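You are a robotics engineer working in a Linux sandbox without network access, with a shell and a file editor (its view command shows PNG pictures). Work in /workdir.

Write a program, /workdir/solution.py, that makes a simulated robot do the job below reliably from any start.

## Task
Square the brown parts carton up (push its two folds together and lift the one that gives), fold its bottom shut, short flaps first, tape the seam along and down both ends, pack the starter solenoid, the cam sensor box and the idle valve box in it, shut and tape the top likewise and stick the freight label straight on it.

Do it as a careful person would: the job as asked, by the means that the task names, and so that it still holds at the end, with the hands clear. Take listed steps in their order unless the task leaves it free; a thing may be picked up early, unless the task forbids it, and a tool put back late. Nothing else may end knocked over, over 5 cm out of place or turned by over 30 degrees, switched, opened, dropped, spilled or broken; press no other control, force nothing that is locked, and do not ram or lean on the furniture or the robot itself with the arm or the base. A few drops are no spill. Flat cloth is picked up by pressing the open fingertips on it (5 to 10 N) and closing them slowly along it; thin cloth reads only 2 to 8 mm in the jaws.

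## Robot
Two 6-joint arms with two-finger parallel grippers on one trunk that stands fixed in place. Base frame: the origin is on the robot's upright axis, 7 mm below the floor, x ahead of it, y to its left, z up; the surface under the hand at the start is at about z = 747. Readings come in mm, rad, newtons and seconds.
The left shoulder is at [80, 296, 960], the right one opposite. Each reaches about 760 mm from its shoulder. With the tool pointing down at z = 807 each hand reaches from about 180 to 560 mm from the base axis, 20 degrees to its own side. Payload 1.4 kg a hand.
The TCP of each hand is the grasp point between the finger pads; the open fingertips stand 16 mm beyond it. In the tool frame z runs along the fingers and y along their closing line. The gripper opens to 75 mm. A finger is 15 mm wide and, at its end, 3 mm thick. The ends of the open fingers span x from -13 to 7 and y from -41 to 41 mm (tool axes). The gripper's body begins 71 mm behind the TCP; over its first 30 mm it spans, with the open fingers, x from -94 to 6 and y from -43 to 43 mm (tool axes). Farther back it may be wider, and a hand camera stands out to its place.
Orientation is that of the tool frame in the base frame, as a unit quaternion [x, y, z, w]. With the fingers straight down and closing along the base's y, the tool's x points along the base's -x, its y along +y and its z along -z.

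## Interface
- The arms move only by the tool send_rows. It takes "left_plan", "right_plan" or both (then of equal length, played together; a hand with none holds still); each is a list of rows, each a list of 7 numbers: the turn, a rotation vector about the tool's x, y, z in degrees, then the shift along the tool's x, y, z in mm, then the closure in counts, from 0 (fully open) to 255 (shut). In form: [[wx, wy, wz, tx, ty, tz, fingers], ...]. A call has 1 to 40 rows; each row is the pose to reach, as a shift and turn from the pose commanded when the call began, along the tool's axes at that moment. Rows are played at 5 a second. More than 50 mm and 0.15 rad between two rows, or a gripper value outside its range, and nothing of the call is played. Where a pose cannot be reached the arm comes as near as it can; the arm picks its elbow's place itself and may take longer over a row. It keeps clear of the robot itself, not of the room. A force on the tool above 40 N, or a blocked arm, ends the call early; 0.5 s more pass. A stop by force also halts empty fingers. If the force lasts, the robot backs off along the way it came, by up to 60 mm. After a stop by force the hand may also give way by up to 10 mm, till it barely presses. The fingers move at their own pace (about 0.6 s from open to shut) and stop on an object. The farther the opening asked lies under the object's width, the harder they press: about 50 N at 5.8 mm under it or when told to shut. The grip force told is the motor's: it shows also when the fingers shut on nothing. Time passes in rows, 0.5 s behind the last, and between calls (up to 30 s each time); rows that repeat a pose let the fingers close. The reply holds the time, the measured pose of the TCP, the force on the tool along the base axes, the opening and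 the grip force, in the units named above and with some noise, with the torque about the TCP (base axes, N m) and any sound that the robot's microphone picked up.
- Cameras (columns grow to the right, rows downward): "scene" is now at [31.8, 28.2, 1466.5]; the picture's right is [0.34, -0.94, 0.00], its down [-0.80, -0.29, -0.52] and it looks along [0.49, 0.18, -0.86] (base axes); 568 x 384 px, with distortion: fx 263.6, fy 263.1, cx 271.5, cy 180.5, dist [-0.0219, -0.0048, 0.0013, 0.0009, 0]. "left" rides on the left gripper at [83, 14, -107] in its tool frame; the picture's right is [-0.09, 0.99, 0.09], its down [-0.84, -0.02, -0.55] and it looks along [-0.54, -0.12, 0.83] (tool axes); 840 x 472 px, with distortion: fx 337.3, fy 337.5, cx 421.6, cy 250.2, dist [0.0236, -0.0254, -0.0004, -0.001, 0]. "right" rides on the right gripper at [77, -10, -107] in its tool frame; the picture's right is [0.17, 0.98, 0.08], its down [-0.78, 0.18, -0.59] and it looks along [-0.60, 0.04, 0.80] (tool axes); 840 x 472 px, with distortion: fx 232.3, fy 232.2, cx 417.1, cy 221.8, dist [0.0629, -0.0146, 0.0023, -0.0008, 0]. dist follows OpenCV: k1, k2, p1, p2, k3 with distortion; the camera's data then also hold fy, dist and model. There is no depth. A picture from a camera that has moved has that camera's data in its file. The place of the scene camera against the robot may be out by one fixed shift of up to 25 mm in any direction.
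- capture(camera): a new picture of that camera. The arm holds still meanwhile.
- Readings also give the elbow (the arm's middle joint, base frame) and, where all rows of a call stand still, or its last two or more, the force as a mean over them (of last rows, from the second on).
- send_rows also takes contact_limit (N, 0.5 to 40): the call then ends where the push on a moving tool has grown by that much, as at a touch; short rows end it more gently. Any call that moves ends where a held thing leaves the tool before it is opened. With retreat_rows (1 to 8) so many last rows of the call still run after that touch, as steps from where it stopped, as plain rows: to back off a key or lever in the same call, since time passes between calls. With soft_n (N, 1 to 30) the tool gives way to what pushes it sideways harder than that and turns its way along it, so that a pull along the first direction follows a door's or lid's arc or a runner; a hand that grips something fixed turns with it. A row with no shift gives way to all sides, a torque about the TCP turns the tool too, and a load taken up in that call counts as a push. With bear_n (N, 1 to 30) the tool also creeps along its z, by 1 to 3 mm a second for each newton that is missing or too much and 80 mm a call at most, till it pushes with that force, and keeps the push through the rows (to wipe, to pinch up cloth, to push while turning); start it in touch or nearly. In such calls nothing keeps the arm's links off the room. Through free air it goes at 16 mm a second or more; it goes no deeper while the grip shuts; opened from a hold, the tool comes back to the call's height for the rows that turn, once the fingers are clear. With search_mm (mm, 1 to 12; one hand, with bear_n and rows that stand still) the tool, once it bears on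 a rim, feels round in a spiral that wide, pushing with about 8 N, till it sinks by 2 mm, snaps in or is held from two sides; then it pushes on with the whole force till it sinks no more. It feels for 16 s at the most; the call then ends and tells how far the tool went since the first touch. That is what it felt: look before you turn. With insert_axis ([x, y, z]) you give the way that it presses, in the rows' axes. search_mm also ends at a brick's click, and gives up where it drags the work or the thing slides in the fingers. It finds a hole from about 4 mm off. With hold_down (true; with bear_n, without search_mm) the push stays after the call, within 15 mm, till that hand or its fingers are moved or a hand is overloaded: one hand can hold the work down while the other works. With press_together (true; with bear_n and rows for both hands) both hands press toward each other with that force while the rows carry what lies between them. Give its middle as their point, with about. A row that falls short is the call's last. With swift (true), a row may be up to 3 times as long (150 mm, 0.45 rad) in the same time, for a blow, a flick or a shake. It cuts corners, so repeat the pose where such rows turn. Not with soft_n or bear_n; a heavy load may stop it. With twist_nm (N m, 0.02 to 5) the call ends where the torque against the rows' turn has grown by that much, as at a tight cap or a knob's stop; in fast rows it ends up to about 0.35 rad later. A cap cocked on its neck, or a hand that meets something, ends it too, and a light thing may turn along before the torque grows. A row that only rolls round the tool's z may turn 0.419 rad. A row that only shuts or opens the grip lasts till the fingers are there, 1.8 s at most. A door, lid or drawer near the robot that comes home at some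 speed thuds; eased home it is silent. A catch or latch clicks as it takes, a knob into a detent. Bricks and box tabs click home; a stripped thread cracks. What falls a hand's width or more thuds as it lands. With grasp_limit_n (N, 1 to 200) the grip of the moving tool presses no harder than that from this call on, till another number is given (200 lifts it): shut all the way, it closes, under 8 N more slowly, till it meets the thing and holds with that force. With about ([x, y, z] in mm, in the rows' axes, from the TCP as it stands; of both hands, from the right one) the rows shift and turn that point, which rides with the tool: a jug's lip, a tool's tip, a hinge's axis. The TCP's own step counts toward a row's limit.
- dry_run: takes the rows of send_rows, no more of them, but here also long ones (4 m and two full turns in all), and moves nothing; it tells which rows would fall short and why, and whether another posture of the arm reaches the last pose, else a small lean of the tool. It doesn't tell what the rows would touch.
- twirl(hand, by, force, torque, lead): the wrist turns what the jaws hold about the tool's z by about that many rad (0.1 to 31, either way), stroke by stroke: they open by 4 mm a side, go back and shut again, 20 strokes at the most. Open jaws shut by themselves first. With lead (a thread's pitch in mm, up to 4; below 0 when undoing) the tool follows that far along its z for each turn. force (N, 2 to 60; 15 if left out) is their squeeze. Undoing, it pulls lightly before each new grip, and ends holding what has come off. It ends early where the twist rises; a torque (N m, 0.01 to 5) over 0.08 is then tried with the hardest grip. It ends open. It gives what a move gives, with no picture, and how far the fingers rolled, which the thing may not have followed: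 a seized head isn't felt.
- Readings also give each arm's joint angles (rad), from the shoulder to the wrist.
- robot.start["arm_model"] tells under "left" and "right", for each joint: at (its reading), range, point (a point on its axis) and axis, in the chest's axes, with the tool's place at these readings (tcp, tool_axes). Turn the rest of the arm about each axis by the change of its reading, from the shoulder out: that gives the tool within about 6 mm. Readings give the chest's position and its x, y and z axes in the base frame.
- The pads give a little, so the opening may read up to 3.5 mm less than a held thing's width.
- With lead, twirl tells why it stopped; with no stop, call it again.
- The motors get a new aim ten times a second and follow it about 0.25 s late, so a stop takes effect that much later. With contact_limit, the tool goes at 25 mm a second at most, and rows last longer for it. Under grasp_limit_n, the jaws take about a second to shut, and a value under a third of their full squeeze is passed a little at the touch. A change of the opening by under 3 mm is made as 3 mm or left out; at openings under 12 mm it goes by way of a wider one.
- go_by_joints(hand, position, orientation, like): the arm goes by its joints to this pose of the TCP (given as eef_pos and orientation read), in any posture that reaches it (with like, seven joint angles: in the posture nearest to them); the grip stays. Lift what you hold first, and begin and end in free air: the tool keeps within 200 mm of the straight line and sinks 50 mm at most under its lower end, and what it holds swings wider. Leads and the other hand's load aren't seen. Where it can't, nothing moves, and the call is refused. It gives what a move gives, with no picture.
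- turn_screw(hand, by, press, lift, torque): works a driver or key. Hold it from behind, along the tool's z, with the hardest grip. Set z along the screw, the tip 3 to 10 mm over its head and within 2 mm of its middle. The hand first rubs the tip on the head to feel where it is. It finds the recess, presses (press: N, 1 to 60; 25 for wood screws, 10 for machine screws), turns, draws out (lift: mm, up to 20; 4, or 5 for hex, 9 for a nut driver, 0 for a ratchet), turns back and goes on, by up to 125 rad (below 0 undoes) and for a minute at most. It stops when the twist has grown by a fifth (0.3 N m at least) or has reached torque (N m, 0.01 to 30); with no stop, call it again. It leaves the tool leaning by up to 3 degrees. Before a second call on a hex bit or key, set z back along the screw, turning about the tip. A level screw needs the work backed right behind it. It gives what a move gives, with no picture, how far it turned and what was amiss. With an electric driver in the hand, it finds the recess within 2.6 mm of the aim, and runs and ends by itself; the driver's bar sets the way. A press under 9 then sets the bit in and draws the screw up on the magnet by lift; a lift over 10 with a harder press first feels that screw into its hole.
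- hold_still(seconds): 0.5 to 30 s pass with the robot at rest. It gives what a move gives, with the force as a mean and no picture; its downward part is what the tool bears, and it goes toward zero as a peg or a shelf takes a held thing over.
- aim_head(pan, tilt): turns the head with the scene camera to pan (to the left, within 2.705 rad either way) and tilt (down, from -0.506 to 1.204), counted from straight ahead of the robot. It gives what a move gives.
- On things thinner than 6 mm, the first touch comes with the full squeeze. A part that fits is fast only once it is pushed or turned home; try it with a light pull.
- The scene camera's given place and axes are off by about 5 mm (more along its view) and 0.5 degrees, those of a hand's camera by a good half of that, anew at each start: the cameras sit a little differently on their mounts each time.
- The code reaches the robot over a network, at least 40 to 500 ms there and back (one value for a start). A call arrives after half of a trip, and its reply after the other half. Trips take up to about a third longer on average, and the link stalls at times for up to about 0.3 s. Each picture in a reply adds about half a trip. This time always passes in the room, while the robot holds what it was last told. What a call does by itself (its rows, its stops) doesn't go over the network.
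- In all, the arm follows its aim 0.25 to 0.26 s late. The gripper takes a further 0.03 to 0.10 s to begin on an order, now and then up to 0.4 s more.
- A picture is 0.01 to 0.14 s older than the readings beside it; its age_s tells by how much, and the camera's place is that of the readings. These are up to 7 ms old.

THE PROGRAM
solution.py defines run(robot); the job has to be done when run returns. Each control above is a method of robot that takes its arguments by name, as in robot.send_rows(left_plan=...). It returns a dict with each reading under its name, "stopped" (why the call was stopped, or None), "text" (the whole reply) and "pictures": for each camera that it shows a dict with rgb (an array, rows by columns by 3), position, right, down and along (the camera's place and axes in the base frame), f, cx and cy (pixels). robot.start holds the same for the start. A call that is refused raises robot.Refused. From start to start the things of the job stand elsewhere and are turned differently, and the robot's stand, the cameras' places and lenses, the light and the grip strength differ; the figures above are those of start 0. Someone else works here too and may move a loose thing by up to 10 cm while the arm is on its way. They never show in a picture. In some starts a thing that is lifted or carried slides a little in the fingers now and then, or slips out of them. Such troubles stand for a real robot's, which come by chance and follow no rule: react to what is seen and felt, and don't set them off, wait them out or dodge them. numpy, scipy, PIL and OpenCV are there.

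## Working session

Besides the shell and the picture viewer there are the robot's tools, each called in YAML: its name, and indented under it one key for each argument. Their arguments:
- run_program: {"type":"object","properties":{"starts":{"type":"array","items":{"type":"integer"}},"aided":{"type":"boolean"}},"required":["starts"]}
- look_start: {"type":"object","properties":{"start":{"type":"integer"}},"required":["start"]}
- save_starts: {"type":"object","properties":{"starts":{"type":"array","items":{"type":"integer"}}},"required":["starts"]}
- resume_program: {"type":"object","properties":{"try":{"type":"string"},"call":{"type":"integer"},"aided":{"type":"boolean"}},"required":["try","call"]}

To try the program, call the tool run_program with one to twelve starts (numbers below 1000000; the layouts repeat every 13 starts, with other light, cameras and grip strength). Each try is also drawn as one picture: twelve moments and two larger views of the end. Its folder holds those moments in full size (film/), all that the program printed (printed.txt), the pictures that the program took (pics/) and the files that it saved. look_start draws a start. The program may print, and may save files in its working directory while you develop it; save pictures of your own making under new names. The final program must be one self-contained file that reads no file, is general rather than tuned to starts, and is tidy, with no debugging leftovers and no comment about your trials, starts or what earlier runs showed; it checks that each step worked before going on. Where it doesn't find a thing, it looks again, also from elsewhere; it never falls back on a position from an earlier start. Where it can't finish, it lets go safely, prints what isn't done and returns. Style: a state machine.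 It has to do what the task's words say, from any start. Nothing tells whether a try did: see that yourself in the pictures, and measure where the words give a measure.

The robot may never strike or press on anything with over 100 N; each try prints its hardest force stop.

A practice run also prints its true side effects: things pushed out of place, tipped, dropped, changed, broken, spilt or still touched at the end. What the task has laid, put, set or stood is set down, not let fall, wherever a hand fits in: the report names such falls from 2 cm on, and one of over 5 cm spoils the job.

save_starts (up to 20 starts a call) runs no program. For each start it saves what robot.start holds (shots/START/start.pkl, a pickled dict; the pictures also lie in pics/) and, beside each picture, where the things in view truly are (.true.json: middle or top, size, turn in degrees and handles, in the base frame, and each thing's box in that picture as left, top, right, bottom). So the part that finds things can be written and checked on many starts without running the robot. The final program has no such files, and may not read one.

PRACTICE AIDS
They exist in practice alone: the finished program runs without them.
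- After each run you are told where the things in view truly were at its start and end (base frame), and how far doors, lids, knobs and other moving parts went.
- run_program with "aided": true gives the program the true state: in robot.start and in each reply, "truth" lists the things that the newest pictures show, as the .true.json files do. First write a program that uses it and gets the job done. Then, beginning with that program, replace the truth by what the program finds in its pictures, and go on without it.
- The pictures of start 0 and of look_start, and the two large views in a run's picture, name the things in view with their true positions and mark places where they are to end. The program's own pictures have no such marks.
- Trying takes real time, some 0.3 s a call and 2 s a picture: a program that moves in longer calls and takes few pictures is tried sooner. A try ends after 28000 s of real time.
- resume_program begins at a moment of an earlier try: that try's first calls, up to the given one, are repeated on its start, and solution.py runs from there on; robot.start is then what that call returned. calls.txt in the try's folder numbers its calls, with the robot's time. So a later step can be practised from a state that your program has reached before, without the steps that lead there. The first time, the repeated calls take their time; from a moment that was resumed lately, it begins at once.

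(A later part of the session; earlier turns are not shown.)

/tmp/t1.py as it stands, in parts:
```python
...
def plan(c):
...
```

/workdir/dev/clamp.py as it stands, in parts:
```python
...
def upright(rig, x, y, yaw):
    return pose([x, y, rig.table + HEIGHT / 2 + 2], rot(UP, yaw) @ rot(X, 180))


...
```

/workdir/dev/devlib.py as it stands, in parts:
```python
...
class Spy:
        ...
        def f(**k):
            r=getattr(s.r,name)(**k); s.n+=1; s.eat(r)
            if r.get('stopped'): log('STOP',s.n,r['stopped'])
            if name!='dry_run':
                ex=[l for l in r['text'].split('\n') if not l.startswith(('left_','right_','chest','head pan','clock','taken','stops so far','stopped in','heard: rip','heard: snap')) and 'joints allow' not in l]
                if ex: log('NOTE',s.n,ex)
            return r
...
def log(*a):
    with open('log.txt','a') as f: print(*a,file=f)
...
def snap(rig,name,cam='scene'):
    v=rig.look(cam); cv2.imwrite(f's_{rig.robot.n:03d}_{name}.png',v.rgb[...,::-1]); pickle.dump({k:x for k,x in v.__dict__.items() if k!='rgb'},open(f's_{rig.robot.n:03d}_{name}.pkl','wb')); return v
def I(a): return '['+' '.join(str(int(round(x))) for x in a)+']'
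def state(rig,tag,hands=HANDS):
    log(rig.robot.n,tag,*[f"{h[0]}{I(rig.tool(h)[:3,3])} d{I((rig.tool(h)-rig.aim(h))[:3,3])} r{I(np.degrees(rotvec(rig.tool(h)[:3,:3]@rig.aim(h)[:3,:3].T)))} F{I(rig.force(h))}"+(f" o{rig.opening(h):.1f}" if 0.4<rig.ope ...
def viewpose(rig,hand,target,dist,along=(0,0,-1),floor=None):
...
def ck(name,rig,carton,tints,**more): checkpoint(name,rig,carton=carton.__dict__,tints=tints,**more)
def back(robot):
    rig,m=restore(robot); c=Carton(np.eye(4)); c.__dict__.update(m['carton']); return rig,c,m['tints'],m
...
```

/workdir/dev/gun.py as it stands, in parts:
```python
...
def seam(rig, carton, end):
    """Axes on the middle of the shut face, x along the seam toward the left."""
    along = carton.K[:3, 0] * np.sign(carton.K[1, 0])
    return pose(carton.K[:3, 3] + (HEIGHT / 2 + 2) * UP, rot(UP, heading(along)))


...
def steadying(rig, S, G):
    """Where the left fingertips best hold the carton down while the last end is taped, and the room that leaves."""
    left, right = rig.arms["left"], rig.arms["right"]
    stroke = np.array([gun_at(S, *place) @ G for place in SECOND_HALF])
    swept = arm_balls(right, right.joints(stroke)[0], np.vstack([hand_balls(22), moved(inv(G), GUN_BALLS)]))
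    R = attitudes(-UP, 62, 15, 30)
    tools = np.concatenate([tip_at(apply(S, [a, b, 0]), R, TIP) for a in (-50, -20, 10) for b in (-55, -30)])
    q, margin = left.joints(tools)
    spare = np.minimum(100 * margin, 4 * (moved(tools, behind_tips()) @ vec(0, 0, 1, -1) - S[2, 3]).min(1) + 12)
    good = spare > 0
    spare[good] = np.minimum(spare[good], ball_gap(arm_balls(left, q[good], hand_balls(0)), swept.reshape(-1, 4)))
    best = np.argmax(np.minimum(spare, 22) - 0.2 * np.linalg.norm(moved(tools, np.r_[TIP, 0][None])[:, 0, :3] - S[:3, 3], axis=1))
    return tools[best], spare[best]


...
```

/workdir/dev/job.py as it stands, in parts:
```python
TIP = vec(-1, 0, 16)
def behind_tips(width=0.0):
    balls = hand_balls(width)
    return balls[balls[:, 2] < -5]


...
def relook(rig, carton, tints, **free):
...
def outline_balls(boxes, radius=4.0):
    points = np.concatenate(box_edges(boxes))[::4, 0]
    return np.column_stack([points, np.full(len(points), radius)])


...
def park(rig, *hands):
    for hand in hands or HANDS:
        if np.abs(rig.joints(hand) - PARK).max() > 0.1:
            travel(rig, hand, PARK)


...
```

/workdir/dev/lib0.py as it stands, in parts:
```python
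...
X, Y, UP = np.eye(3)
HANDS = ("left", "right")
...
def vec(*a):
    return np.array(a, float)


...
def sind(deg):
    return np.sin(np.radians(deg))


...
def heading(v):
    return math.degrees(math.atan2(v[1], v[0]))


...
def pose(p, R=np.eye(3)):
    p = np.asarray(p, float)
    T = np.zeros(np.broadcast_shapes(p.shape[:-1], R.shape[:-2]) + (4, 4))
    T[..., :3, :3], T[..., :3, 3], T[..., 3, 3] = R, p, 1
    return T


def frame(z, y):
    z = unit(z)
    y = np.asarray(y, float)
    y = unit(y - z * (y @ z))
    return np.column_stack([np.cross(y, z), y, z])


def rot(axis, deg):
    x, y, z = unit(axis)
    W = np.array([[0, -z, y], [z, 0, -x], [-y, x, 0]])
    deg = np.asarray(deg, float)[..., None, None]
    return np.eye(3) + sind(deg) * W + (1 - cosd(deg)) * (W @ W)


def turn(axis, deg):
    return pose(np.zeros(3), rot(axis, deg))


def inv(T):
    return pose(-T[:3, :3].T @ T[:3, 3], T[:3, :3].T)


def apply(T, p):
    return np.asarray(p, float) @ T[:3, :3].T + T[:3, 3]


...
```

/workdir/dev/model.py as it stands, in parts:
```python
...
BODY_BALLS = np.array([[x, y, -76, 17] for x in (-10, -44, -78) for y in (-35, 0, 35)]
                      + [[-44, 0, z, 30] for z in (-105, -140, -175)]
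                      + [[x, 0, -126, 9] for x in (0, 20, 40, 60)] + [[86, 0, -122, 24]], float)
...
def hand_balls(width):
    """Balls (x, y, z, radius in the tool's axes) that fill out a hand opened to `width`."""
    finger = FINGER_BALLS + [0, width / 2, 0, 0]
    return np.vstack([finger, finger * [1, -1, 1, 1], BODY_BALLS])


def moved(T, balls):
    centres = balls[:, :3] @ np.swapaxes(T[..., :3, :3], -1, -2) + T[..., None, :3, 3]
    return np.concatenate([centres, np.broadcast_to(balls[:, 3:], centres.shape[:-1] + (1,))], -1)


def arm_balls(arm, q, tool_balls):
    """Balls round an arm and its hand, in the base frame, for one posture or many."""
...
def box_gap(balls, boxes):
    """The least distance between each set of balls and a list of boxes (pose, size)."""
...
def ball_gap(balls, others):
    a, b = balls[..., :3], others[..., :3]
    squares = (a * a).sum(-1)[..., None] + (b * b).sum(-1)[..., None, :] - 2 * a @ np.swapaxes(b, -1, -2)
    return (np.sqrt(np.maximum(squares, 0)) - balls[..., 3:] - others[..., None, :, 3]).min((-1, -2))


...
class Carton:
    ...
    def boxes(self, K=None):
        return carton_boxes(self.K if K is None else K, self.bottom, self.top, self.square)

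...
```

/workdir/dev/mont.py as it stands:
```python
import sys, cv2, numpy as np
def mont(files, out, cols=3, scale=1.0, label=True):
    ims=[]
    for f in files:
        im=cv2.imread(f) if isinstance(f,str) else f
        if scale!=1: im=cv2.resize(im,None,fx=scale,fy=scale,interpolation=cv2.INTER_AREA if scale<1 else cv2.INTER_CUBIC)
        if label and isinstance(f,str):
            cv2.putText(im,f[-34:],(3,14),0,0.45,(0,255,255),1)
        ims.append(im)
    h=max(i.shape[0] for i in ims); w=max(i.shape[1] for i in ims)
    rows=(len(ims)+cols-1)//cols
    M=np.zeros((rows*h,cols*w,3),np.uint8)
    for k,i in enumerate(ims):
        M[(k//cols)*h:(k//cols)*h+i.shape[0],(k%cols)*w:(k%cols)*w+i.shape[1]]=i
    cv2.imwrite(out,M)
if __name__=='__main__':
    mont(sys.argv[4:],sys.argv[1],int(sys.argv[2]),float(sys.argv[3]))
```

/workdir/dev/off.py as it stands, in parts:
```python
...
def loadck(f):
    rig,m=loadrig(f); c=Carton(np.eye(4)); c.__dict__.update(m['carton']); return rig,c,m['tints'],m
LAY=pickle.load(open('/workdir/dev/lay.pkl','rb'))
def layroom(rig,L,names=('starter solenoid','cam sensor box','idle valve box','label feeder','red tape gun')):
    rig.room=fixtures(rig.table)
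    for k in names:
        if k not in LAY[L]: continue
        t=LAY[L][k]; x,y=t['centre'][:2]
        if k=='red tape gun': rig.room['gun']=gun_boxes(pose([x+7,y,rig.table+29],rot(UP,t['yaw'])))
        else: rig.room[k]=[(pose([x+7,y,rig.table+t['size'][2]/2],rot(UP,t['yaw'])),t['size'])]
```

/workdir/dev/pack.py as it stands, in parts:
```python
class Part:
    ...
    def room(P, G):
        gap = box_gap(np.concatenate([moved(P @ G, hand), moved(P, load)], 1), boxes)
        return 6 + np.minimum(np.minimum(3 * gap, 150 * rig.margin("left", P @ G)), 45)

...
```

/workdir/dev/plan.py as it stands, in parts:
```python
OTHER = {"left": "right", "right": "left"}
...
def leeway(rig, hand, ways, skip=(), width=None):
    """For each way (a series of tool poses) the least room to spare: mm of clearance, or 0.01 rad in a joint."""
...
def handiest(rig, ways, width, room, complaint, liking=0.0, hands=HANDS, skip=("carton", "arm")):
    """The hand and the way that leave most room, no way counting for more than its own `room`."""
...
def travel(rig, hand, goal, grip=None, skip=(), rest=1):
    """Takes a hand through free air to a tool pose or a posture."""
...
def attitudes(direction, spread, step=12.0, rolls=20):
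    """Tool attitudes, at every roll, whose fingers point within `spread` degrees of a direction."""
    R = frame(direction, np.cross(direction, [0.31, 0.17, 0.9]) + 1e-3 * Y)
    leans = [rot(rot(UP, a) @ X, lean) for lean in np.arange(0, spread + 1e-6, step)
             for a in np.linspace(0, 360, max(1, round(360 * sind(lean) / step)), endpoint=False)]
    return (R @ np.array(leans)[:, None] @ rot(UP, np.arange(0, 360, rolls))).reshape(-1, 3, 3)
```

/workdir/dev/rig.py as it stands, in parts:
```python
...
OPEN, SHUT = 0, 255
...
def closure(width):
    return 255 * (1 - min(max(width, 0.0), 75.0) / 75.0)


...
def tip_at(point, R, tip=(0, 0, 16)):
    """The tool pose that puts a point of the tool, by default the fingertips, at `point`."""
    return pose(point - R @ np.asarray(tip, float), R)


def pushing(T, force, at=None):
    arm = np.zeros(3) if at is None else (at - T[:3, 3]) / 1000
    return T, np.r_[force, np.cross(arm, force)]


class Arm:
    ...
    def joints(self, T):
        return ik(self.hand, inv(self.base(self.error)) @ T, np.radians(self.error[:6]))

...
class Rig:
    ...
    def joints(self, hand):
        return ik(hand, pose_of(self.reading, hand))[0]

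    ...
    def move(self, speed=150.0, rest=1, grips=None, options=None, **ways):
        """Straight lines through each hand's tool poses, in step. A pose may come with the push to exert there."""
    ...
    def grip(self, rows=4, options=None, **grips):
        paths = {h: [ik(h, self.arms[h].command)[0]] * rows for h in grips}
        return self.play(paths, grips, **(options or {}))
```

View /tmp/m.jpg

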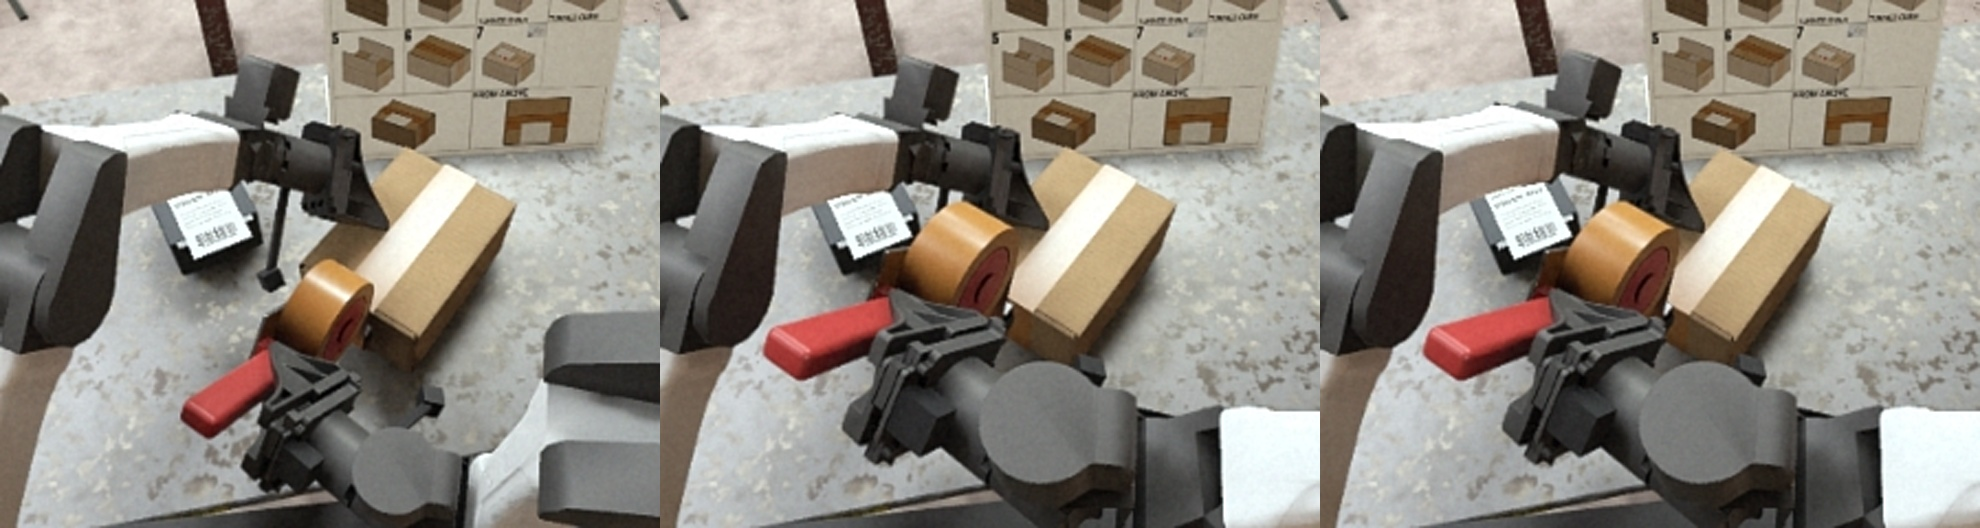

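```bash
cd /workdir; sed -i 's/for a in (-50, -20, 10) for b in (-55, -30)\])/for a in (-50, -20, 10) for b in (-62, -50)])/' dev/gun.py; cat > dev/label.py <<'E'
LABEL, FEEDER, OVERHANG = vec(114, 76, 0.4), vec(118, 120, 75), 25.0


def feeder_boxes(L):
    """The feeder under a label that lies at L, with x pointing from its free end to the feeder."""
    return [(L @ pose([OVERHANG + (FEEDER[0] - LABEL[0]) / 2, 0, -1 - FEEDER[2] / 2]), FEEDER)]


def label_pinches():
    """Tool poses, in the label's axes, that pinch its free end."""
    return np.array([tip_at(vec(15 - LABEL[0] / 2, -24 * sind(yaw), 0), rot(UP, yaw) @ frame(X, face * UP), TIP)
                     for yaw in range(-90, 91, 10) for face in (1, -1)])
E
cat > /tmp/t2.py <<'E'
exec(open('/workdir/dev/off.py').read())
rig,c,tints,m=loadck('/workdir/runs/073_start8/ck_toptaped.pkl')
G=label_pinches()
for Ln in range(13):
    if 'freight label' not in LAY[Ln]: continue
    t=LAY[Ln]['freight label']; f=LAY[Ln].get('label feeder'); layroom(rig,Ln,())
    L=pose([t['centre'][0]+10,t['centre'][1],rig.table+76],rot(UP,t['yaw']+90))
    own=box_gap(moved(L@G,hand_balls(24)),feeder_boxes(L))
    out=[]
    for h in HANDS:
        r=np.minimum(leeway(rig,h,np.stack([L@G@pose(-30*UP),L@G,pose(40*UP)@L@G],1),('arm',),24),3*own)
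        out+=[h[0]]+[f'{(i//2)*10-90}{"+-"[i%2]}' for i in np.flatnonzero(r>12)]
    print(Ln,I(t['centre']),t['yaw']+90,t['size'],f and (f['size'],I(apply(inv(L),vec(*f['centre'])+[10,0,0])[:2])),*out)
E
python3 /tmp/t2.py
```

```text
0 [559 237 822] -35.0 [76.0, 114.0, 0.0] ([120.0, 118.0, 75.0], '[26 0]') l -20- r 50+ 70- 80-
1 [493 260 812] -8.0 [76.0, 114.0, 0.0] ([120.0, 118.0, 75.0], '[25 1]') l r 40+ 50+ 60- 70- 80-
2 [737 -60 822] -48.0 [76.0, 114.0, 0.0] None l 0+ 10+ 20+ 20- 30- 40- 50- r 20+ 30+ 40+ 50+ 50- 60- 70- 80-
3 [591 174 822] -10.0 [76.0, 114.0, 0.0] ([120.0, 118.0, 75.0], '[26 1]') l -50- 40+ 50+ r 10+ 20+ 30+ 30- 40+ 40- 50+ 50- 60- 70- 80-
4 [692 113 820] 7.0 [76.0, 114.0, 0.0] None l -80+ -70+ -60+ -50+ -50- -40- -30- -20+ -20- -10+ -10- 0+ 0- 10+ 10- 20+ 20- 30- r -10+ 0+ 10+ 20+ 20- 30+ 30- 40+ 40- 50- 60- 70-
5 [635 148 808] -5.0 [76.0, 114.0, 0.0] ([120.0, 118.0, 75.0], '[26 0]') l -60+ -50- -40- 20+ 30+ 40+ 40- r 0+ 10+ 20+ 30+ 30- 40+ 40- 50+ 50- 60- 70- 80-
6 [680 131 819] -3.0 [76.0, 114.0, 0.0] None l -70+ -60+ -50+ -50- -40- -30- -20- 0+ 10+ 20+ 20- 30+ 30- 40- r 10+ 20+ 30+ 30- 40+ 40- 50+ 50- 60- 70- 80-
7 [569 213 823] -13.0 [76.0, 114.0, 0.0] None l -40- 50+ r 20+ 30+ 40+ 40- 50+ 50- 60- 70- 80-
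8 [549 137 808] 21.0 [76.0, 114.0, 0.0] ([120.0, 118.0, 75.0], '[27 -1]') l 0+ 10+ r -30+ -20+ -20- -10+ -10- 0- 10- 40+ 50+ 60- 70- 80-
9 [517 132 824] -5.0 [76.0, 114.0, 0.0] ([120.0, 118.0, 75.0], '[26 0]') l r 10+ 30-
10 [487 390 819] 8.0 [76.0, 114.0, 0.0] ([120.0, 118.0, 75.0], '[25 0]') l r
11 [647 199 814] -23.0 [76.0, 114.0, 0.0] None l -40+ -40- -30- -20- -10- 40+ 50+ 60- 70- r 50+ 70- 80-
12 [529 262 821] -11.0 [76.0, 114.0, 0.0] ([120.0, 118.0, 75.0], '[25 0]') l r 30+ 40+ 50+ 50- 60- 70- 80-
```

```bash
cd /workdir; cat > dev/e43.py <<'E'
def main(robot):
    rig,c,tints,m=back(robot); keep={k:m[k] for k in 'ABG'}
    L=pose([561,136,rig.table+76],rot(UP,21)); rig.room['label feeder']=feeder_boxes(L)
    G=tip_at(vec(15-57,0,0),rot(Y,15)@frame(X,UP),TIP)
    def rep(tag):
        snap(rig,'w','right'); t=rig.robot.truth['freight label']; state(rig,(tag,rig.heard,t['centre'],t['yaw'],t['tilt']),['left'])
    travel(rig,'right',viewpose(rig,'right',apply(L,[-20,0,20]),260,L[:3,:3]@vec(0.3,1,-.45)),OPEN,rest=0)
    travel(rig,'left',L@pose(-35*X)@G,closure(24),rest=0)
    rig.move(speed=50,rest=2,left=L@G); rep('at')
    rig.grip(left=SHUT); rep('shut'); snap(rig,'w','left')
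    for d in (12,30,70):
        rig.move(speed=40,rest=2,left=L@pose(d*UP)@G); rep(d)
    snap(rig,'w','left'); ck('label',rig,c,tints,L=L,GL=G,**keep)
E
./b dev/e43.py runs/073_start8/ck_toptaped.pkl | tail -2
```

```text
call 467
fake: checkpoint label 481 18.2 s
```

resume_program:
  try: "073_start8"
  call: 467
  aided: true

```text
start 8: the program ran to its end; ended at 1106 s after 14 calls; force stops 0; side effects: none; picture: runs/074_start8/film.png
truly, at the start (base frame, mm): brown parts carton middle [378.0, -123.0, 734.0], turned -96.0 degrees; starter solenoid middle [320.0, 281.0, 756.0], turned 68.0 degrees; brown parts carton inside top [334.0, -118.0, 816.0], turned -96.0 degrees; cam sensor box middle [309.0, 148.0, 752.0], turned 46.0 degrees; idle valve box middle [412.0, 137.0, 757.0], turned 110.0 degrees; freight label middle [549.0, 137.0, 808.0], turned -69.0 degrees; brown parts carton left wall middle [382.0, -88.0, 741.0], turned to 2.0 degrees (shut 90.0, open 0.0); brown parts carton front bottom flap middle [287.0, -113.0, 734.0], turned to 0.0 degrees (shut 90.0, open 0.0); brown parts carton left bottom flap middle [295.0, -79.0, 741.0], turned to 0.0 degrees (shut 90.0, open 0.0); brown parts carton back wall middle [362.0, -282.0, 744.0], turned to 178.0 degrees (shut 90.0, open 0.0); brown parts carton front top flap middle [469.0, -132.0, 734.0], turned to 0.0 degrees (shut 90.0, open 0.0); brown parts carton left top flap middle [469.0, -97.0, 741.0], turned to 0.0 degrees (shut 90.0, open 0.0); brown parts carton back bottom flap middle [271.0, -272.0, 744.0], turned to 0.0 degrees (shut 90.0, open 0.0); brown parts carton back top flap middle [453.0, -291.0, 744.0], turned to 0.0 degrees (shut 90.0, open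 0.0); label feeder middle [574.0, 146.0, 770.0], turned -69.0 degrees; red tape gun middle [470.0, -464.0, 761.0], turned -20.0 degrees
truly, at the end (base frame, mm): brown parts carton middle [533.0, -17.0, 785.0], turned -39.0 degrees; freight label middle [549.0, 137.0, 808.0], turned -69.0 degrees; label feeder middle [574.0, 146.0, 770.0], turned -69.0 degrees; brown parts carton front top flap middle [507.0, -49.0, 835.0], turned to 90.3 degrees (shut 90.0, open 0.0); brown parts carton left top flap middle [422.0, -34.0, 832.0], turned to 90.0 degrees (shut 90.0, open 0.0); brown parts carton back top flap middle [456.0, -113.0, 835.0], turned to 90.3 degrees (shut 90.0, open 0.0); brown parts carton left wall middle [390.0, -8.0, 785.0], turned to 89.9 degrees (shut 90.0, open 0.0); brown parts carton back wall middle [430.0, -145.0, 785.0], turned to 90.1 degrees (shut 90.0, open 0.0); leaflet middle [776.0, -247.0, 865.0], turned -92.0 degrees
truly, parts that move: brown parts carton left wall turns from 90 (shut) to 0 (open) degrees: 2 at the start, 2 to 89.9 on the way, 89.9 at the end; brown parts carton front bottom flap turns from 90 (shut) to 0 (open) degrees: 0 at the start, 0 to 0 on the way, 0 at the end; brown parts carton left bottom flap turns from 90 (shut) to 0 (open) degrees: 0 at the start, 0 to 0 on the way, 0 at the end; brown parts carton back wall turns from 90 (shut) to 0 (open) degrees: 178 at the start, 90.1 to 178 on the way, 90.1 at the end; brown parts carton front top flap turns from 90 (shut) to 0 (open) degrees: 0 at the start, 0 to 90.3 on the way, 90.3 at the end; brown parts carton left top flap turns from 90 (shut) to 0 (open) degrees: 0 at the start, 0 to 90 on the way, 90 at the end; brown parts carton back bottom flap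 turns from 90 (shut) to 0 (open) degrees: 0 at the start, 0 to 0 on the way, 0 at the end; brown parts carton back top flap turns from 90 (shut) to 0 (open) degrees: 0 at the start, 0 to 90.3 on the way, 90.3 at the end
```

```bash
cd /workdir; ./last 3 0.7
```

```text
/workdir/runs/074_start8
NOTE 469 ['left hand out of reach, approached as far as the arm can: row 19 (row 19: the arm would meet the other arm; short by 26.0 mm and 0.052 rad)']
NOTE 470 ['left hand out of reach, approached as far as the arm can: row 1 (row 1: the arm would meet the other arm; short by 9.0 mm and 0.017 rad)']
471 ('at', [], [549.0, 137.0, 808.0], -69.0, 0) l[523 192 831] d[0 0 0] r[0 0 0] F[-1 1 0] o24.1 W=89.9 bt=90 ft=90 lt=90 |[533 -17 785] y-39 t90
473 ('shut', [], [549.0, 137.0, 808.0], -69.0, 0) l[523 193 831] d[0 1 0] r[0 0 0] F[0 0 0] W=89.9 bt=90 ft=90 lt=90 |[533 -17 785] y-39 t90
NOTE 475 ['left hand out of reach, approached as far as the arm can: row 1 (row 1: the arm would meet the other arm; short by 8.0 mm and 0.017 rad)']
476 (12, [], [549.0, 137.0, 808.0], -69.0, 0) l[523 193 831] d[0 0 0] r[0 0 0] F[1 0 1] W=89.9 bt=90 ft=90 lt=90 |[533 -17 785] y-39 t90
NOTE 477 ['left hand out of reach, approached as far as the arm can: row 1 (row 1: the arm would meet the other arm; short by 8.0 mm and 0.017 rad)']
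478 (30, [], [549.0, 137.0, 808.0], -69.0, 0) l[523 193 831] d[0 0 0] r[0 0 0] F[0 0 0] W=89.9 bt=90 ft=90 lt=90 |[533 -17 785] y-39 t90
NOTE 479 ['left hand out of reach, approached as far as the arm can: row 1 (row 1: the arm would meet the other arm; short by 7.0 mm and 0.017 rad)']
480 (70, [], [549.0, 137.0, 808.0], -69.0, 0) l[522 193 831] d[0 0 0] r[0 0 0] F[0 0 -1] W=89.9 bt=90 ft=90 lt=90 |[533 -17 785] y-39 t90
checkpoint label 481
```

View /tmp/m.jpg

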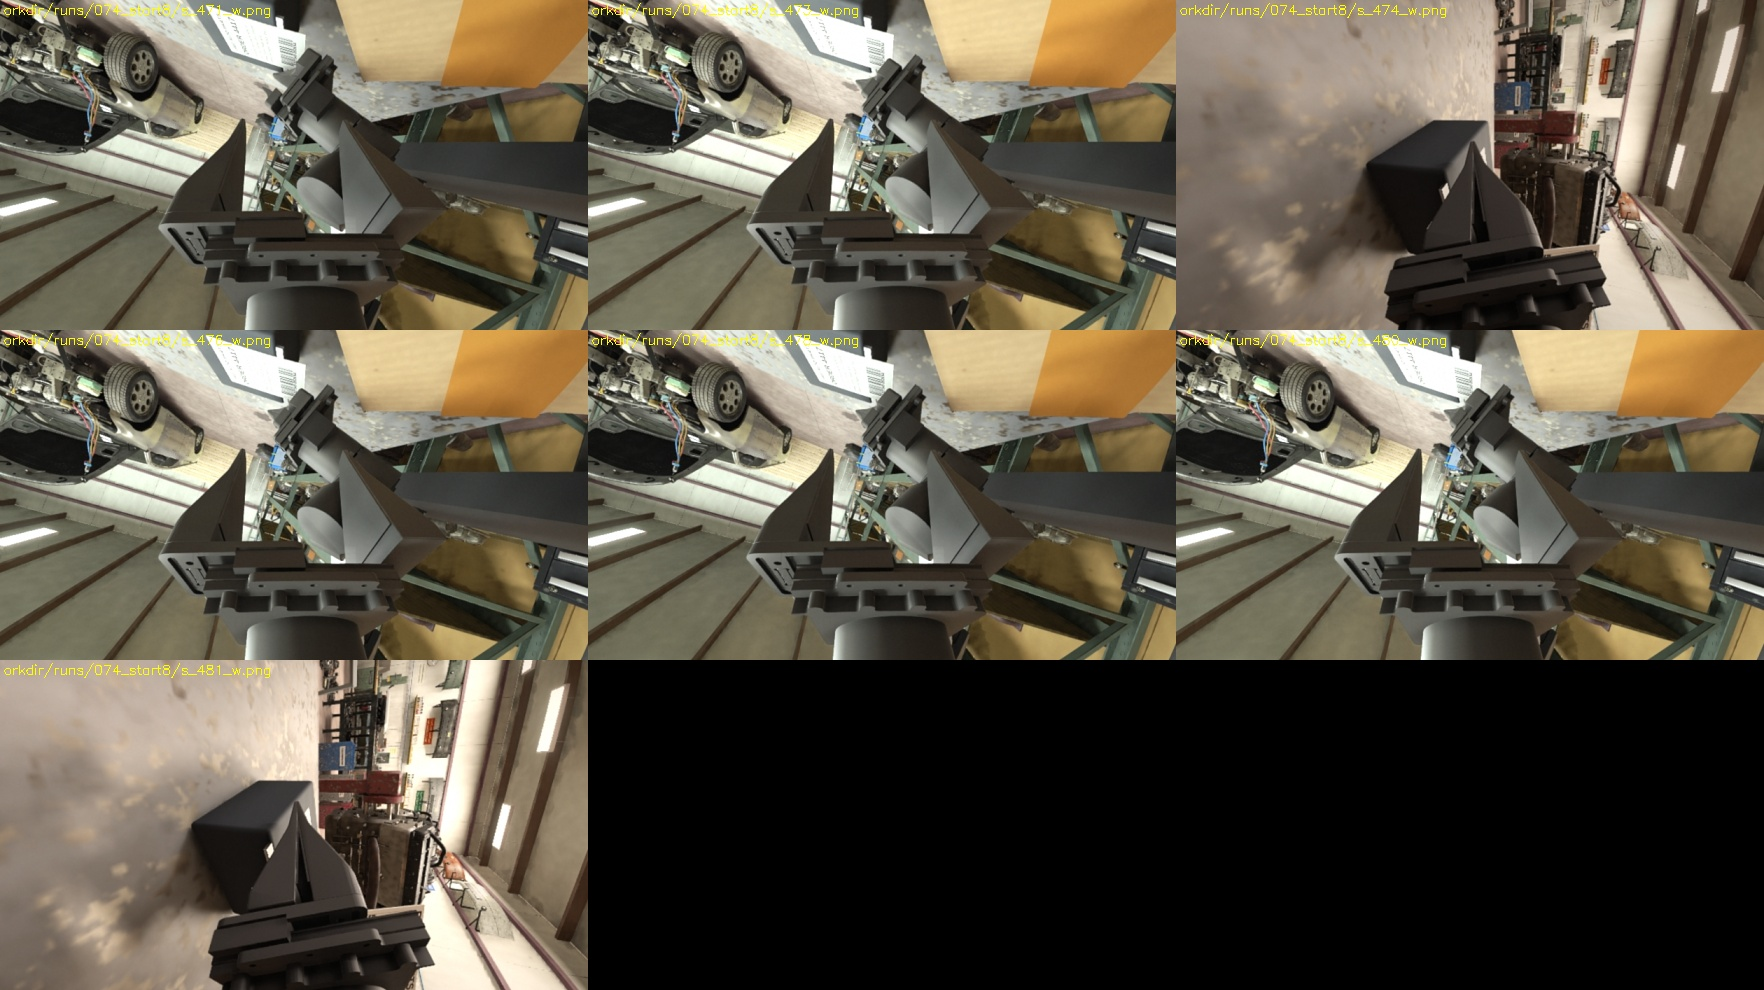

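```bash
cd /workdir; cat > dev/e43.py <<'E'
def main(robot):
    rig,c,tints,m=back(robot); keep={k:m[k] for k in 'ABG'}
    L=pose([561,136,rig.table+76],rot(UP,21)); rig.room['label feeder']=feeder_boxes(L)
    G=tip_at(vec(15-57,0,0),rot(Y,15)@frame(X,UP),TIP)
    def rep(tag):
        snap(rig,'w'); t=rig.robot.truth['freight label']; state(rig,(tag,rig.heard,t['centre'],t['yaw'],t['tilt']),['left'])
    travel(rig,'left',L@pose(-35*X)@G,closure(24),rest=0)
    rig.move(speed=50,rest=2,left=L@G); rep('at')
    rig.grip(left=SHUT); rep('shut'); snap(rig,'v','left')
    for d in (12,30,70):
        rig.move(speed=40,rest=2,left=L@pose(d*UP)@G); rep(d)
    snap(rig,'v','left'); ck('label',rig,c,tints,L=L,GL=G,**keep)
E
./b dev/e43.py runs/073_start8/ck_toptaped.pkl | tail -1
```

```text
fake: checkpoint label 480 13.0 s
```

resume_program:
  try: "073_start8"
  call: 467
  aided: true

```text
start 8: the program ran to its end; ended at 1105 s after 13 calls; force stops 0; side effects: wj label is still touched; picture: runs/075_start8/film.png
truly, at the start (base frame, mm): brown parts carton middle [378.0, -123.0, 734.0], turned -96.0 degrees; starter solenoid middle [320.0, 281.0, 756.0], turned 68.0 degrees; brown parts carton inside top [334.0, -118.0, 816.0], turned -96.0 degrees; cam sensor box middle [309.0, 148.0, 752.0], turned 46.0 degrees; idle valve box middle [412.0, 137.0, 757.0], turned 110.0 degrees; freight label middle [549.0, 137.0, 808.0], turned -69.0 degrees; brown parts carton left wall middle [382.0, -88.0, 741.0], turned to 2.0 degrees (shut 90.0, open 0.0); brown parts carton front bottom flap middle [287.0, -113.0, 734.0], turned to 0.0 degrees (shut 90.0, open 0.0); brown parts carton left bottom flap middle [295.0, -79.0, 741.0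], turned to 0.0 degrees (shut 90.0, open 0.0); brown parts carton back wall middle [362.0, -282.0, 744.0], turned to 178.0 degrees (shut 90.0, open 0.0); brown parts carton front top flap middle [469.0, -132.0, 734.0], turned to 0.0 degrees (shut 90.0, open 0.0); brown parts carton left top flap middle [469.0, -97.0, 741.0], turned to 0.0 degrees (shut 90.0, open 0.0); brown parts carton back bottom flap middle [271.0, -272.0, 744.0], turned to 0.0 degrees (shut 90.0, open 0.0); brown parts carton back top flap middle [453.0, -291.0, 744.0], turned to 0.0 degrees (shut 90.0, open 0.0); label feeder middle [574.0, 146.0, 770.0], turned -69.0 degrees; red tape gun middle [470.0, -464.0, 761.0], turned -20.0 degrees
truly, at the end (base frame, mm): brown parts carton middle [496.0, -41.0, 785.0], turned -22.0 degrees; freight label middle [544.0, 136.0, 852.0], turned -69.0 degrees; label feeder middle [574.0, 146.0, 770.0], turned -69.0 degrees; brown parts carton front top flap middle [480.0, -79.0, 835.0], turned to 90.3 degrees (shut 90.0, open 0.0); brown parts carton left top flap middle [394.0, -88.0, 832.0], turned to 90.0 degrees (shut 90.0, open 0.0); brown parts carton front bottom flap middle [480.0, -79.0, 734.0], turned to 90.0 degrees (shut 90.0, open 0.0); brown parts carton left wall middle [356.0, -73.0, 785.0], turned to 89.9 degrees (shut 90.0, open 0.0); brown parts carton back top flap middle [449.0, -155.0, 835.0], turned to 90.2 degrees (shut 90.0, open 0.0); brown parts carton right wall middle [573.0, -161.0, 785.0], turned to 89.9 degrees (shut 90.0, open 0.0); brown parts carton back bottom flap middle [449.0, -155.0, 734.0], turned to 90.0 degrees (shut 90.0, open 0.0); brown parts carton back wall middle [434.0, -193.0, 785.0], turned to 90.1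 degrees (shut 90.0, open 0.0); red tape gun middle [435.0, -463.0, 761.0], turned 46.0 degrees
truly, parts that move: brown parts carton left wall turns from 90 (shut) to 0 (open) degrees: 2 at the start, 2 to 89.9 on the way, 89.9 at the end; brown parts carton front bottom flap turns from 90 (shut) to 0 (open) degrees: 0 at the start, 0 to 90 on the way, 90 at the end; brown parts carton left bottom flap turns from 90 (shut) to 0 (open) degrees: 0 at the start, 0 to 0 on the way, 0 at the end; brown parts carton back wall turns from 90 (shut) to 0 (open) degrees: 178 at the start, 90.1 to 178 on the way, 90.1 at the end; brown parts carton front top flap turns from 90 (shut) to 0 (open) degrees: 0 at the start, 0 to 90.3 on the way, 90.3 at the end; brown parts carton left top flap turns from 90 (shut) to 0 (open) degrees: 0 at the start, 0 to 90 on the way, 90 at the end; brown parts carton back bottom flap turns from 90 (shut) to 0 (open) degrees: 0 at the start, 0 to 90 on the way, 90 at the end; brown parts carton back top flap turns from 90 (shut) to 0 (open) degrees: 0 at the start, 0 to 90.2 on the way, 90.2 at the end
```

```bash
cd /workdir; d=$(ls -d runs/0* | tail -1); cat $d/log.txt; python3 - $d <<'E'
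import cv2,glob,sys,numpy as np
d=sys.argv[1]
a=np.hstack([cv2.resize(cv2.imread(f)[90:230,150:290],None,fx=2.4,fy=2.4,interpolation=cv2.INTER_CUBIC) for f in sorted(glob.glob(d+'/s_*_w.png'))])
b=np.hstack([cv2.imread(f) for f in sorted(glob.glob(d+'/s_*_v.png'))])
cv2.imwrite('/tmp/m.jpg',np.vstack([a,b]))
E
```

```text
470 ('at', [], [549.0, 137.0, 808.0], -69.0, 0) l[507 114 822] d[0 -2 8] r[-1 -2 0] F[-3 1 3] o24.1 W=89.9 bb=90 bt=90 ft=90 lt=90 rt=90
472 ('shut', [], [550.0, 137.0, 813.0], -69.0, 0) l[507 114 820] d[0 -2 6] r[0 -1 0] F[0 0 1] W=89.9 bb=90 bt=90 ft=90 lt=90 rt=90
475 (12, [], [550.0, 137.0, 815.0], -69.0, 7) l[507 114 825] d[0 -3 -1] r[0 -1 0] F[2 0 -1] W=89.9 bb=90 fb=90 bt=90 ft=90 lt=90 rt=90 |[496 -41 785] y-22 t90
477 (30, [], [548.0, 138.0, 823.0], -69.0, 17) l[507 115 841] d[0 -1 -4] r[0 0 0] F[1 -1 -1] W=89.9 bb=90 fb=90 bt=90 ft=90 lt=90 rt=90 |[496 -41 785] y-22 t90
479 (70, [], [544.0, 136.0, 852.0], -69.0, 31) l[507 115 881] d[0 -1 -4] r[0 0 0] F[0 0 -1] W=89.9 bb=90 fb=90 bt=90 ft=90 lt=90 rt=90 |[496 -41 785] y-22 t90
checkpoint label 480
```

View /tmp/m.jpg

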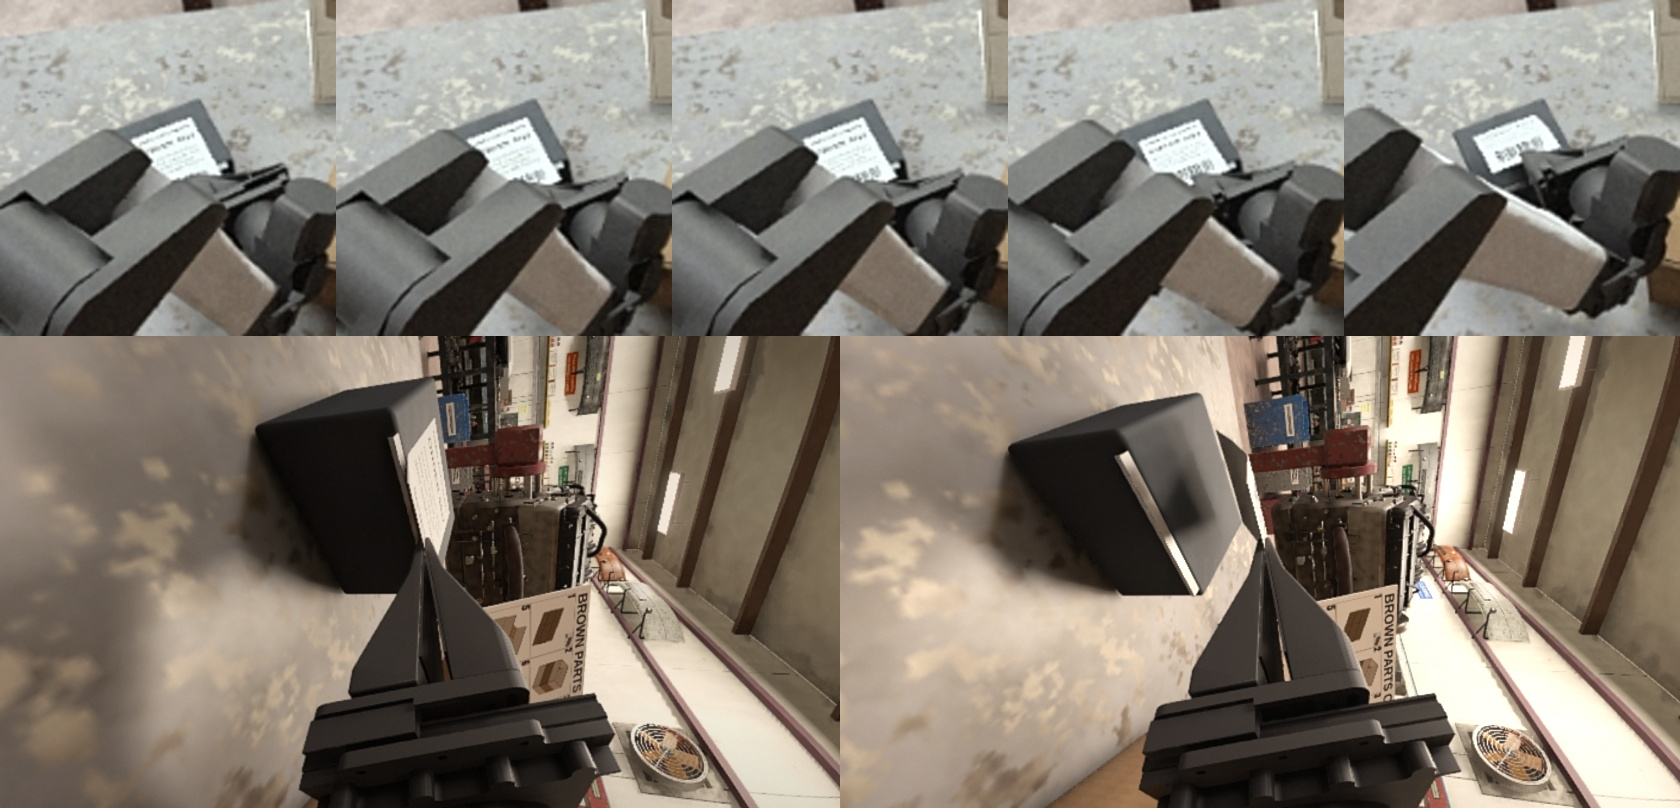

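```bash
cd /workdir; cat > dev/label.py <<'E'
LABEL, FEEDER, OVERHANG = vec(114, 76, 0.4), vec(118, 120, 75), 24.0
LABEL_PITCHES = (10, 20, 30, 40, 50)


def feeder_boxes(L):
    """The feeder under a label that lies at L, with x pointing from its free end to the feeder."""
    return [(L @ pose([OVERHANG + (FEEDER[0] - LABEL[0]) / 2, 0, -1 - FEEDER[2] / 2]), FEEDER)]


def label_end(L, pitch):
    """The axes of the label's free third when that is bent up."""
    return L @ pose(-LABEL[0] / 6 * X) @ turn(Y, pitch)


def label_rooms(rig, hand, L, G, widths):
    """For each pinch G of the label at L, the pitch that leaves most room, and that room."""
    rooms = []
    for pitch, width in zip(LABEL_PITCHES, widths):
        E = label_end(L, pitch)
        ways = np.stack([E @ pose(-35 * X) @ G, E @ G, pose(60 * UP) @ E @ G], 1)
        own = box_gap(moved(E @ G, hand_balls(width)), rig.room["feeder"] + rig.room["carton"])
        arm = box_gap(arm_balls(rig.arms[hand], rig.arms[hand].joints(E @ G)[0], BODY_BALLS), rig.room["feeder"] + rig.room["carton"])
        rooms.append(np.minimum(np.minimum(leeway(rig, hand, ways, ("arm", "feeder", "carton"), width), 20),
                                np.minimum(4 * own, 1.5 * arm)) - 0.12 * abs(pitch - 22))
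    return np.array(LABEL_PITCHES)[np.argmax(rooms, 0)], np.max(rooms, 0)


def label_plan(rig, carton, L):
    """The hand, its pinch, the label's place on the carton and the pitches to take and to lay it with."""
    S = seam(rig, carton, -1)
    G = np.array([tip_at(vec(-22, -22 * sind(yaw), 0), rot(UP, yaw) @ frame(X, face * UP), TIP)
                  for yaw in range(-90, 91, 10) for face in (1, -1)])
    plans = []
    for hand in HANDS:
        take, first = label_rooms(rig, hand, L, G, np.minimum(24 + 76 * sind(LABEL_PITCHES), 75))
        for place in (S @ pose(aside * Y) @ turn(UP, way) for aside in (36, -36) for way in (0, 180)):
            lay, second = label_rooms(rig, hand, place, G, [4] * 5)
            k = np.argmax(np.minimum(first, second) + 0.1 * (first + second))
            plans.append((min(first[k], second[k]), hand, G[k], place, take[k], lay[k]))
    return max(plans, key=lambda plan: plan[0])
E
cat > /tmp/t2.py <<'E'
exec(open('/workdir/dev/off.py').read())
rig,c,tints,m=loadck('/workdir/runs/073_start8/ck_toptaped.pkl')
for Ln in range(13):
    t=LAY[Ln]['freight label']; layroom(rig,Ln,()); out=[]
    L=pose([t['centre'][0]+10,t['centre'][1],rig.table+76],rot(UP,t['yaw']+90)); rig.room['feeder']=feeder_boxes(L)
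    for p in ((500,-100,-40),(480,-130,-40),(440,-200,-40)):
        c.K=upright(rig,*p); rig.room['carton']=c.boxes(); S=seam(rig,c,-1)
        r,h,G,P,a,b=label_plan(rig,c,L); D=inv(S)@P
        out+=[f"| {r:.0f} {h[0]} y{heading(G[:3,2]):.0f} f{G[2,1]:.0f} p{a},{b} at {D[1,3]:.0f},{D[0,0]:.0f}"]
    print(Ln,*out)
E
time python3 /tmp/t2.py
```

```text
0 | 19 l y0 f-1 p20,30 at 36,-1 | 19 l y0 f-1 p20,30 at 36,-1 | 19 l y0 f-1 p20,30 at 36,-1
1 | 19 l y40 f1 p20,30 at 36,-1 | 19 l y40 f1 p20,30 at 36,-1 | 19 l y-20 f1 p30,30 at 36,-1
2 | 19 l y0 f1 p20,30 at 36,-1 | 19 l y0 f1 p20,30 at 36,-1 | 19 l y20 f-1 p20,30 at 36,-1
3 | 19 l y-20 f1 p20,30 at 36,-1 | 19 l y-20 f1 p20,30 at 36,-1 | 19 l y-20 f1 p20,30 at 36,-1
4 | 19 l y-20 f1 p20,30 at 36,-1 | 19 l y-20 f1 p20,30 at 36,-1 | 19 l y-20 f1 p20,30 at 36,-1
5 | 19 l y-20 f1 p20,30 at 36,-1 | 19 l y-20 f1 p20,30 at 36,-1 | 19 l y-20 f1 p20,30 at 36,-1
6 | 19 l y-20 f1 p20,30 at 36,-1 | 19 l y-20 f1 p20,30 at 36,-1 | 19 l y-20 f1 p20,30 at 36,-1
7 | 19 l y-20 f1 p20,30 at 36,-1 | 19 l y-20 f1 p20,30 at 36,-1 | 19 l y-20 f1 p20,30 at 36,-1
8 | 19 l y-20 f1 p20,30 at 36,-1 | 19 l y-20 f1 p20,30 at 36,-1 | 19 l y-20 f1 p20,30 at 36,-1
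9 | 19 l y-10 f1 p20,30 at 36,-1 | 19 l y-10 f1 p20,30 at 36,-1 | 19 l y-10 f1 p20,30 at 36,-1
10 | 19 l y40 f1 p20,30 at 36,-1 | 19 l y40 f1 p20,30 at 36,-1 | 19 l y-20 f1 p30,30 at 36,-1
11 | 19 l y-10 f1 p20,30 at 36,-1 | 19 l y-10 f1 p20,30 at 36,-1 | 19 l y-10 f1 p20,30 at 36,-1
12 | 19 l y-20 f1 p20,30 at 36,-1 | 19 l y-20 f1 p20,30 at 36,-1 | 19 l y-20 f1 p20,30 at 36,-1
real	0m8.297s
user	0m8.357s
sys	0m0.057s
```

```bash
cd /workdir; cat >> dev/label.py <<'E'


def dabbing(rig, hand, points, beside):
    """Tool poses that put the shut fingertips on those points of the carton's top, clear of the balls `beside`."""
    R = attitudes(-UP, 60, 12, 20)
    ways = pose(points)[None] @ tip_at(np.zeros(3), R, TIP)[:, None]
    room = 4 * (moved(ways[:, 0], behind_tips()) @ vec(0, 0, 1, -1) - points[0][2]).min(1) + 12
    arm = rig.arms[hand]
    room = np.minimum(room, ball_gap(arm_balls(arm, arm.joints(ways[:, 0])[0], hand_balls(0)), beside) - 12)
    return handiest(rig, ways, 0.0, np.minimum(room, 22), "the label is out of reach", -10 * R[:, 2, 2], [hand])[1]
E
cat > dev/e44.py <<'E'
def main(robot):
    rig,c,tints,m=back(robot); keep={k:m[k] for k in 'ABG'}
    L=pose([561,136,rig.table+76],rot(UP,21)); rig.room['label feeder']=[]; rig.room['feeder']=feeder_boxes(L)
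    r,h,G,P,a,b=label_plan(rig,c,L); o=OTHER[h]; log(r,h,a,b)
    def rep(tag,cam='scene'):
        snap(rig,'w' if cam=='scene' else 'v',cam); t=rig.robot.truth['freight label']; state(rig,(tag,rig.heard,t['centre'],t['yaw'],t['tilt']),[h])
    E=label_end(L,a)
    travel(rig,h,E@pose(-35*X)@G,closure(24+76*sind(a)),rest=0)
    rig.move(speed=50,rest=2,**{h:E@G}); rep('at',h)
    rig.grip(**{h:SHUT})
    rig.move(speed=60,**{h:pose(100*UP)@E@G}); rep('up')
    E=label_end(P,b); arm=rig.arms[h]; arm.take(moved(inv(G),outline_balls([(turn(Y,18)@pose(38*X),(76,76,4))])))
    travel(rig,h,pose(90*UP)@E@G); arm.take(); rep('over'); ck('over',rig,c,tints,P=P,E=E,GL=G,**keep)
    W=dabbing(rig,o,apply(P,[[30,0,0]]+[[x,y,0] for x in (38,0,-38) for y in (-18,18)]),arm_balls(arm,arm.joints(E@G)[0],hand_balls(10)))
    ahead=P[:3,0]
    rig.move(speed=50,rest=2,**{h:pose(60*UP+20*ahead)@E@G}); rep('60')
    rig.move(speed=40,rest=2,**{h:pose(30*UP+8*ahead)@E@G}); rep('30')
    rig.move(speed=40,rest=2,**{h:E@G}); rep('0'); snap(rig,'v',h)
    travel(rig,o,pose(40*UP)@W[0],SHUT); snap(rig,'v',o)
    rig.move(speed=70,rest=3,**{o:[W[0],pushing(W[0],-8*UP)]}); rep('pressed',o)
    rig.grip(**{h:closure(14)}); rep('open',o)
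    rig.move(speed=40,**{h:[pose(-30*ahead)@E@G,pose(-45*ahead+40*UP)@E@G]}); rep('off',o)
    park(rig,h)
    rig.move(speed=90,**{o:[W[0],pose(25*UP)@W[0]]+[k for T in W[1:] for k in (pose(25*UP)@T,T,pushing(T,-8*UP),pushing(T,-8*UP),T,pose(25*UP)@T)]}); rep('dabbed',o)
    park(rig); rep('end'); relook(rig,c,tints); ck('labelled',rig,c,tints,P=P,**keep)
E
./b dev/e44.py runs/073_start8/ck_toptaped.pkl | tail -4
cat > show2 <<'E'
#!/usr/bin/env python3
import cv2,glob,sys,numpy as np
d=sorted(glob.glob('/workdir/runs/[0-9]*'))[-1]; print(open(d+'/log.txt').read())
x0,y0=map(int,sys.argv[1:3])
a=[cv2.resize(cv2.imread(f)[y0:y0+140,x0:x0+140],(280,280),interpolation=cv2.INTER_CUBIC) for f in sorted(glob.glob(d+'/s_*_w.png'))]
b=[cv2.resize(cv2.imread(f),(560,315),interpolation=cv2.INTER_AREA) for f in sorted(glob.glob(d+'/s_*_v.png'))]
rows=[]
for ims,n in ((a,6),(b,3)):
    while len(ims)%n: ims.append(ims[0]*0)
    rows+=[np.hstack(ims[i:i+n]) for i in range(0,len(ims),n)]
cv2.imwrite('/tmp/m.jpg',np.vstack(rows))
E
chmod +x show2
```

```text
call 467
fake: 19.04 right 30 30
checkpoint over 475
handiest:raise Failed(complaint) < dabbing:return handiest(rig, ways, 0.0, np.minimum(room, 22), "the label is ou < main:W=dabbing(rig,o,apply(P,[[30,0,0]]+[[x,y,0] for x in (38,0,-38) for y  Failed('the label is out of reach') 17.4 s
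```

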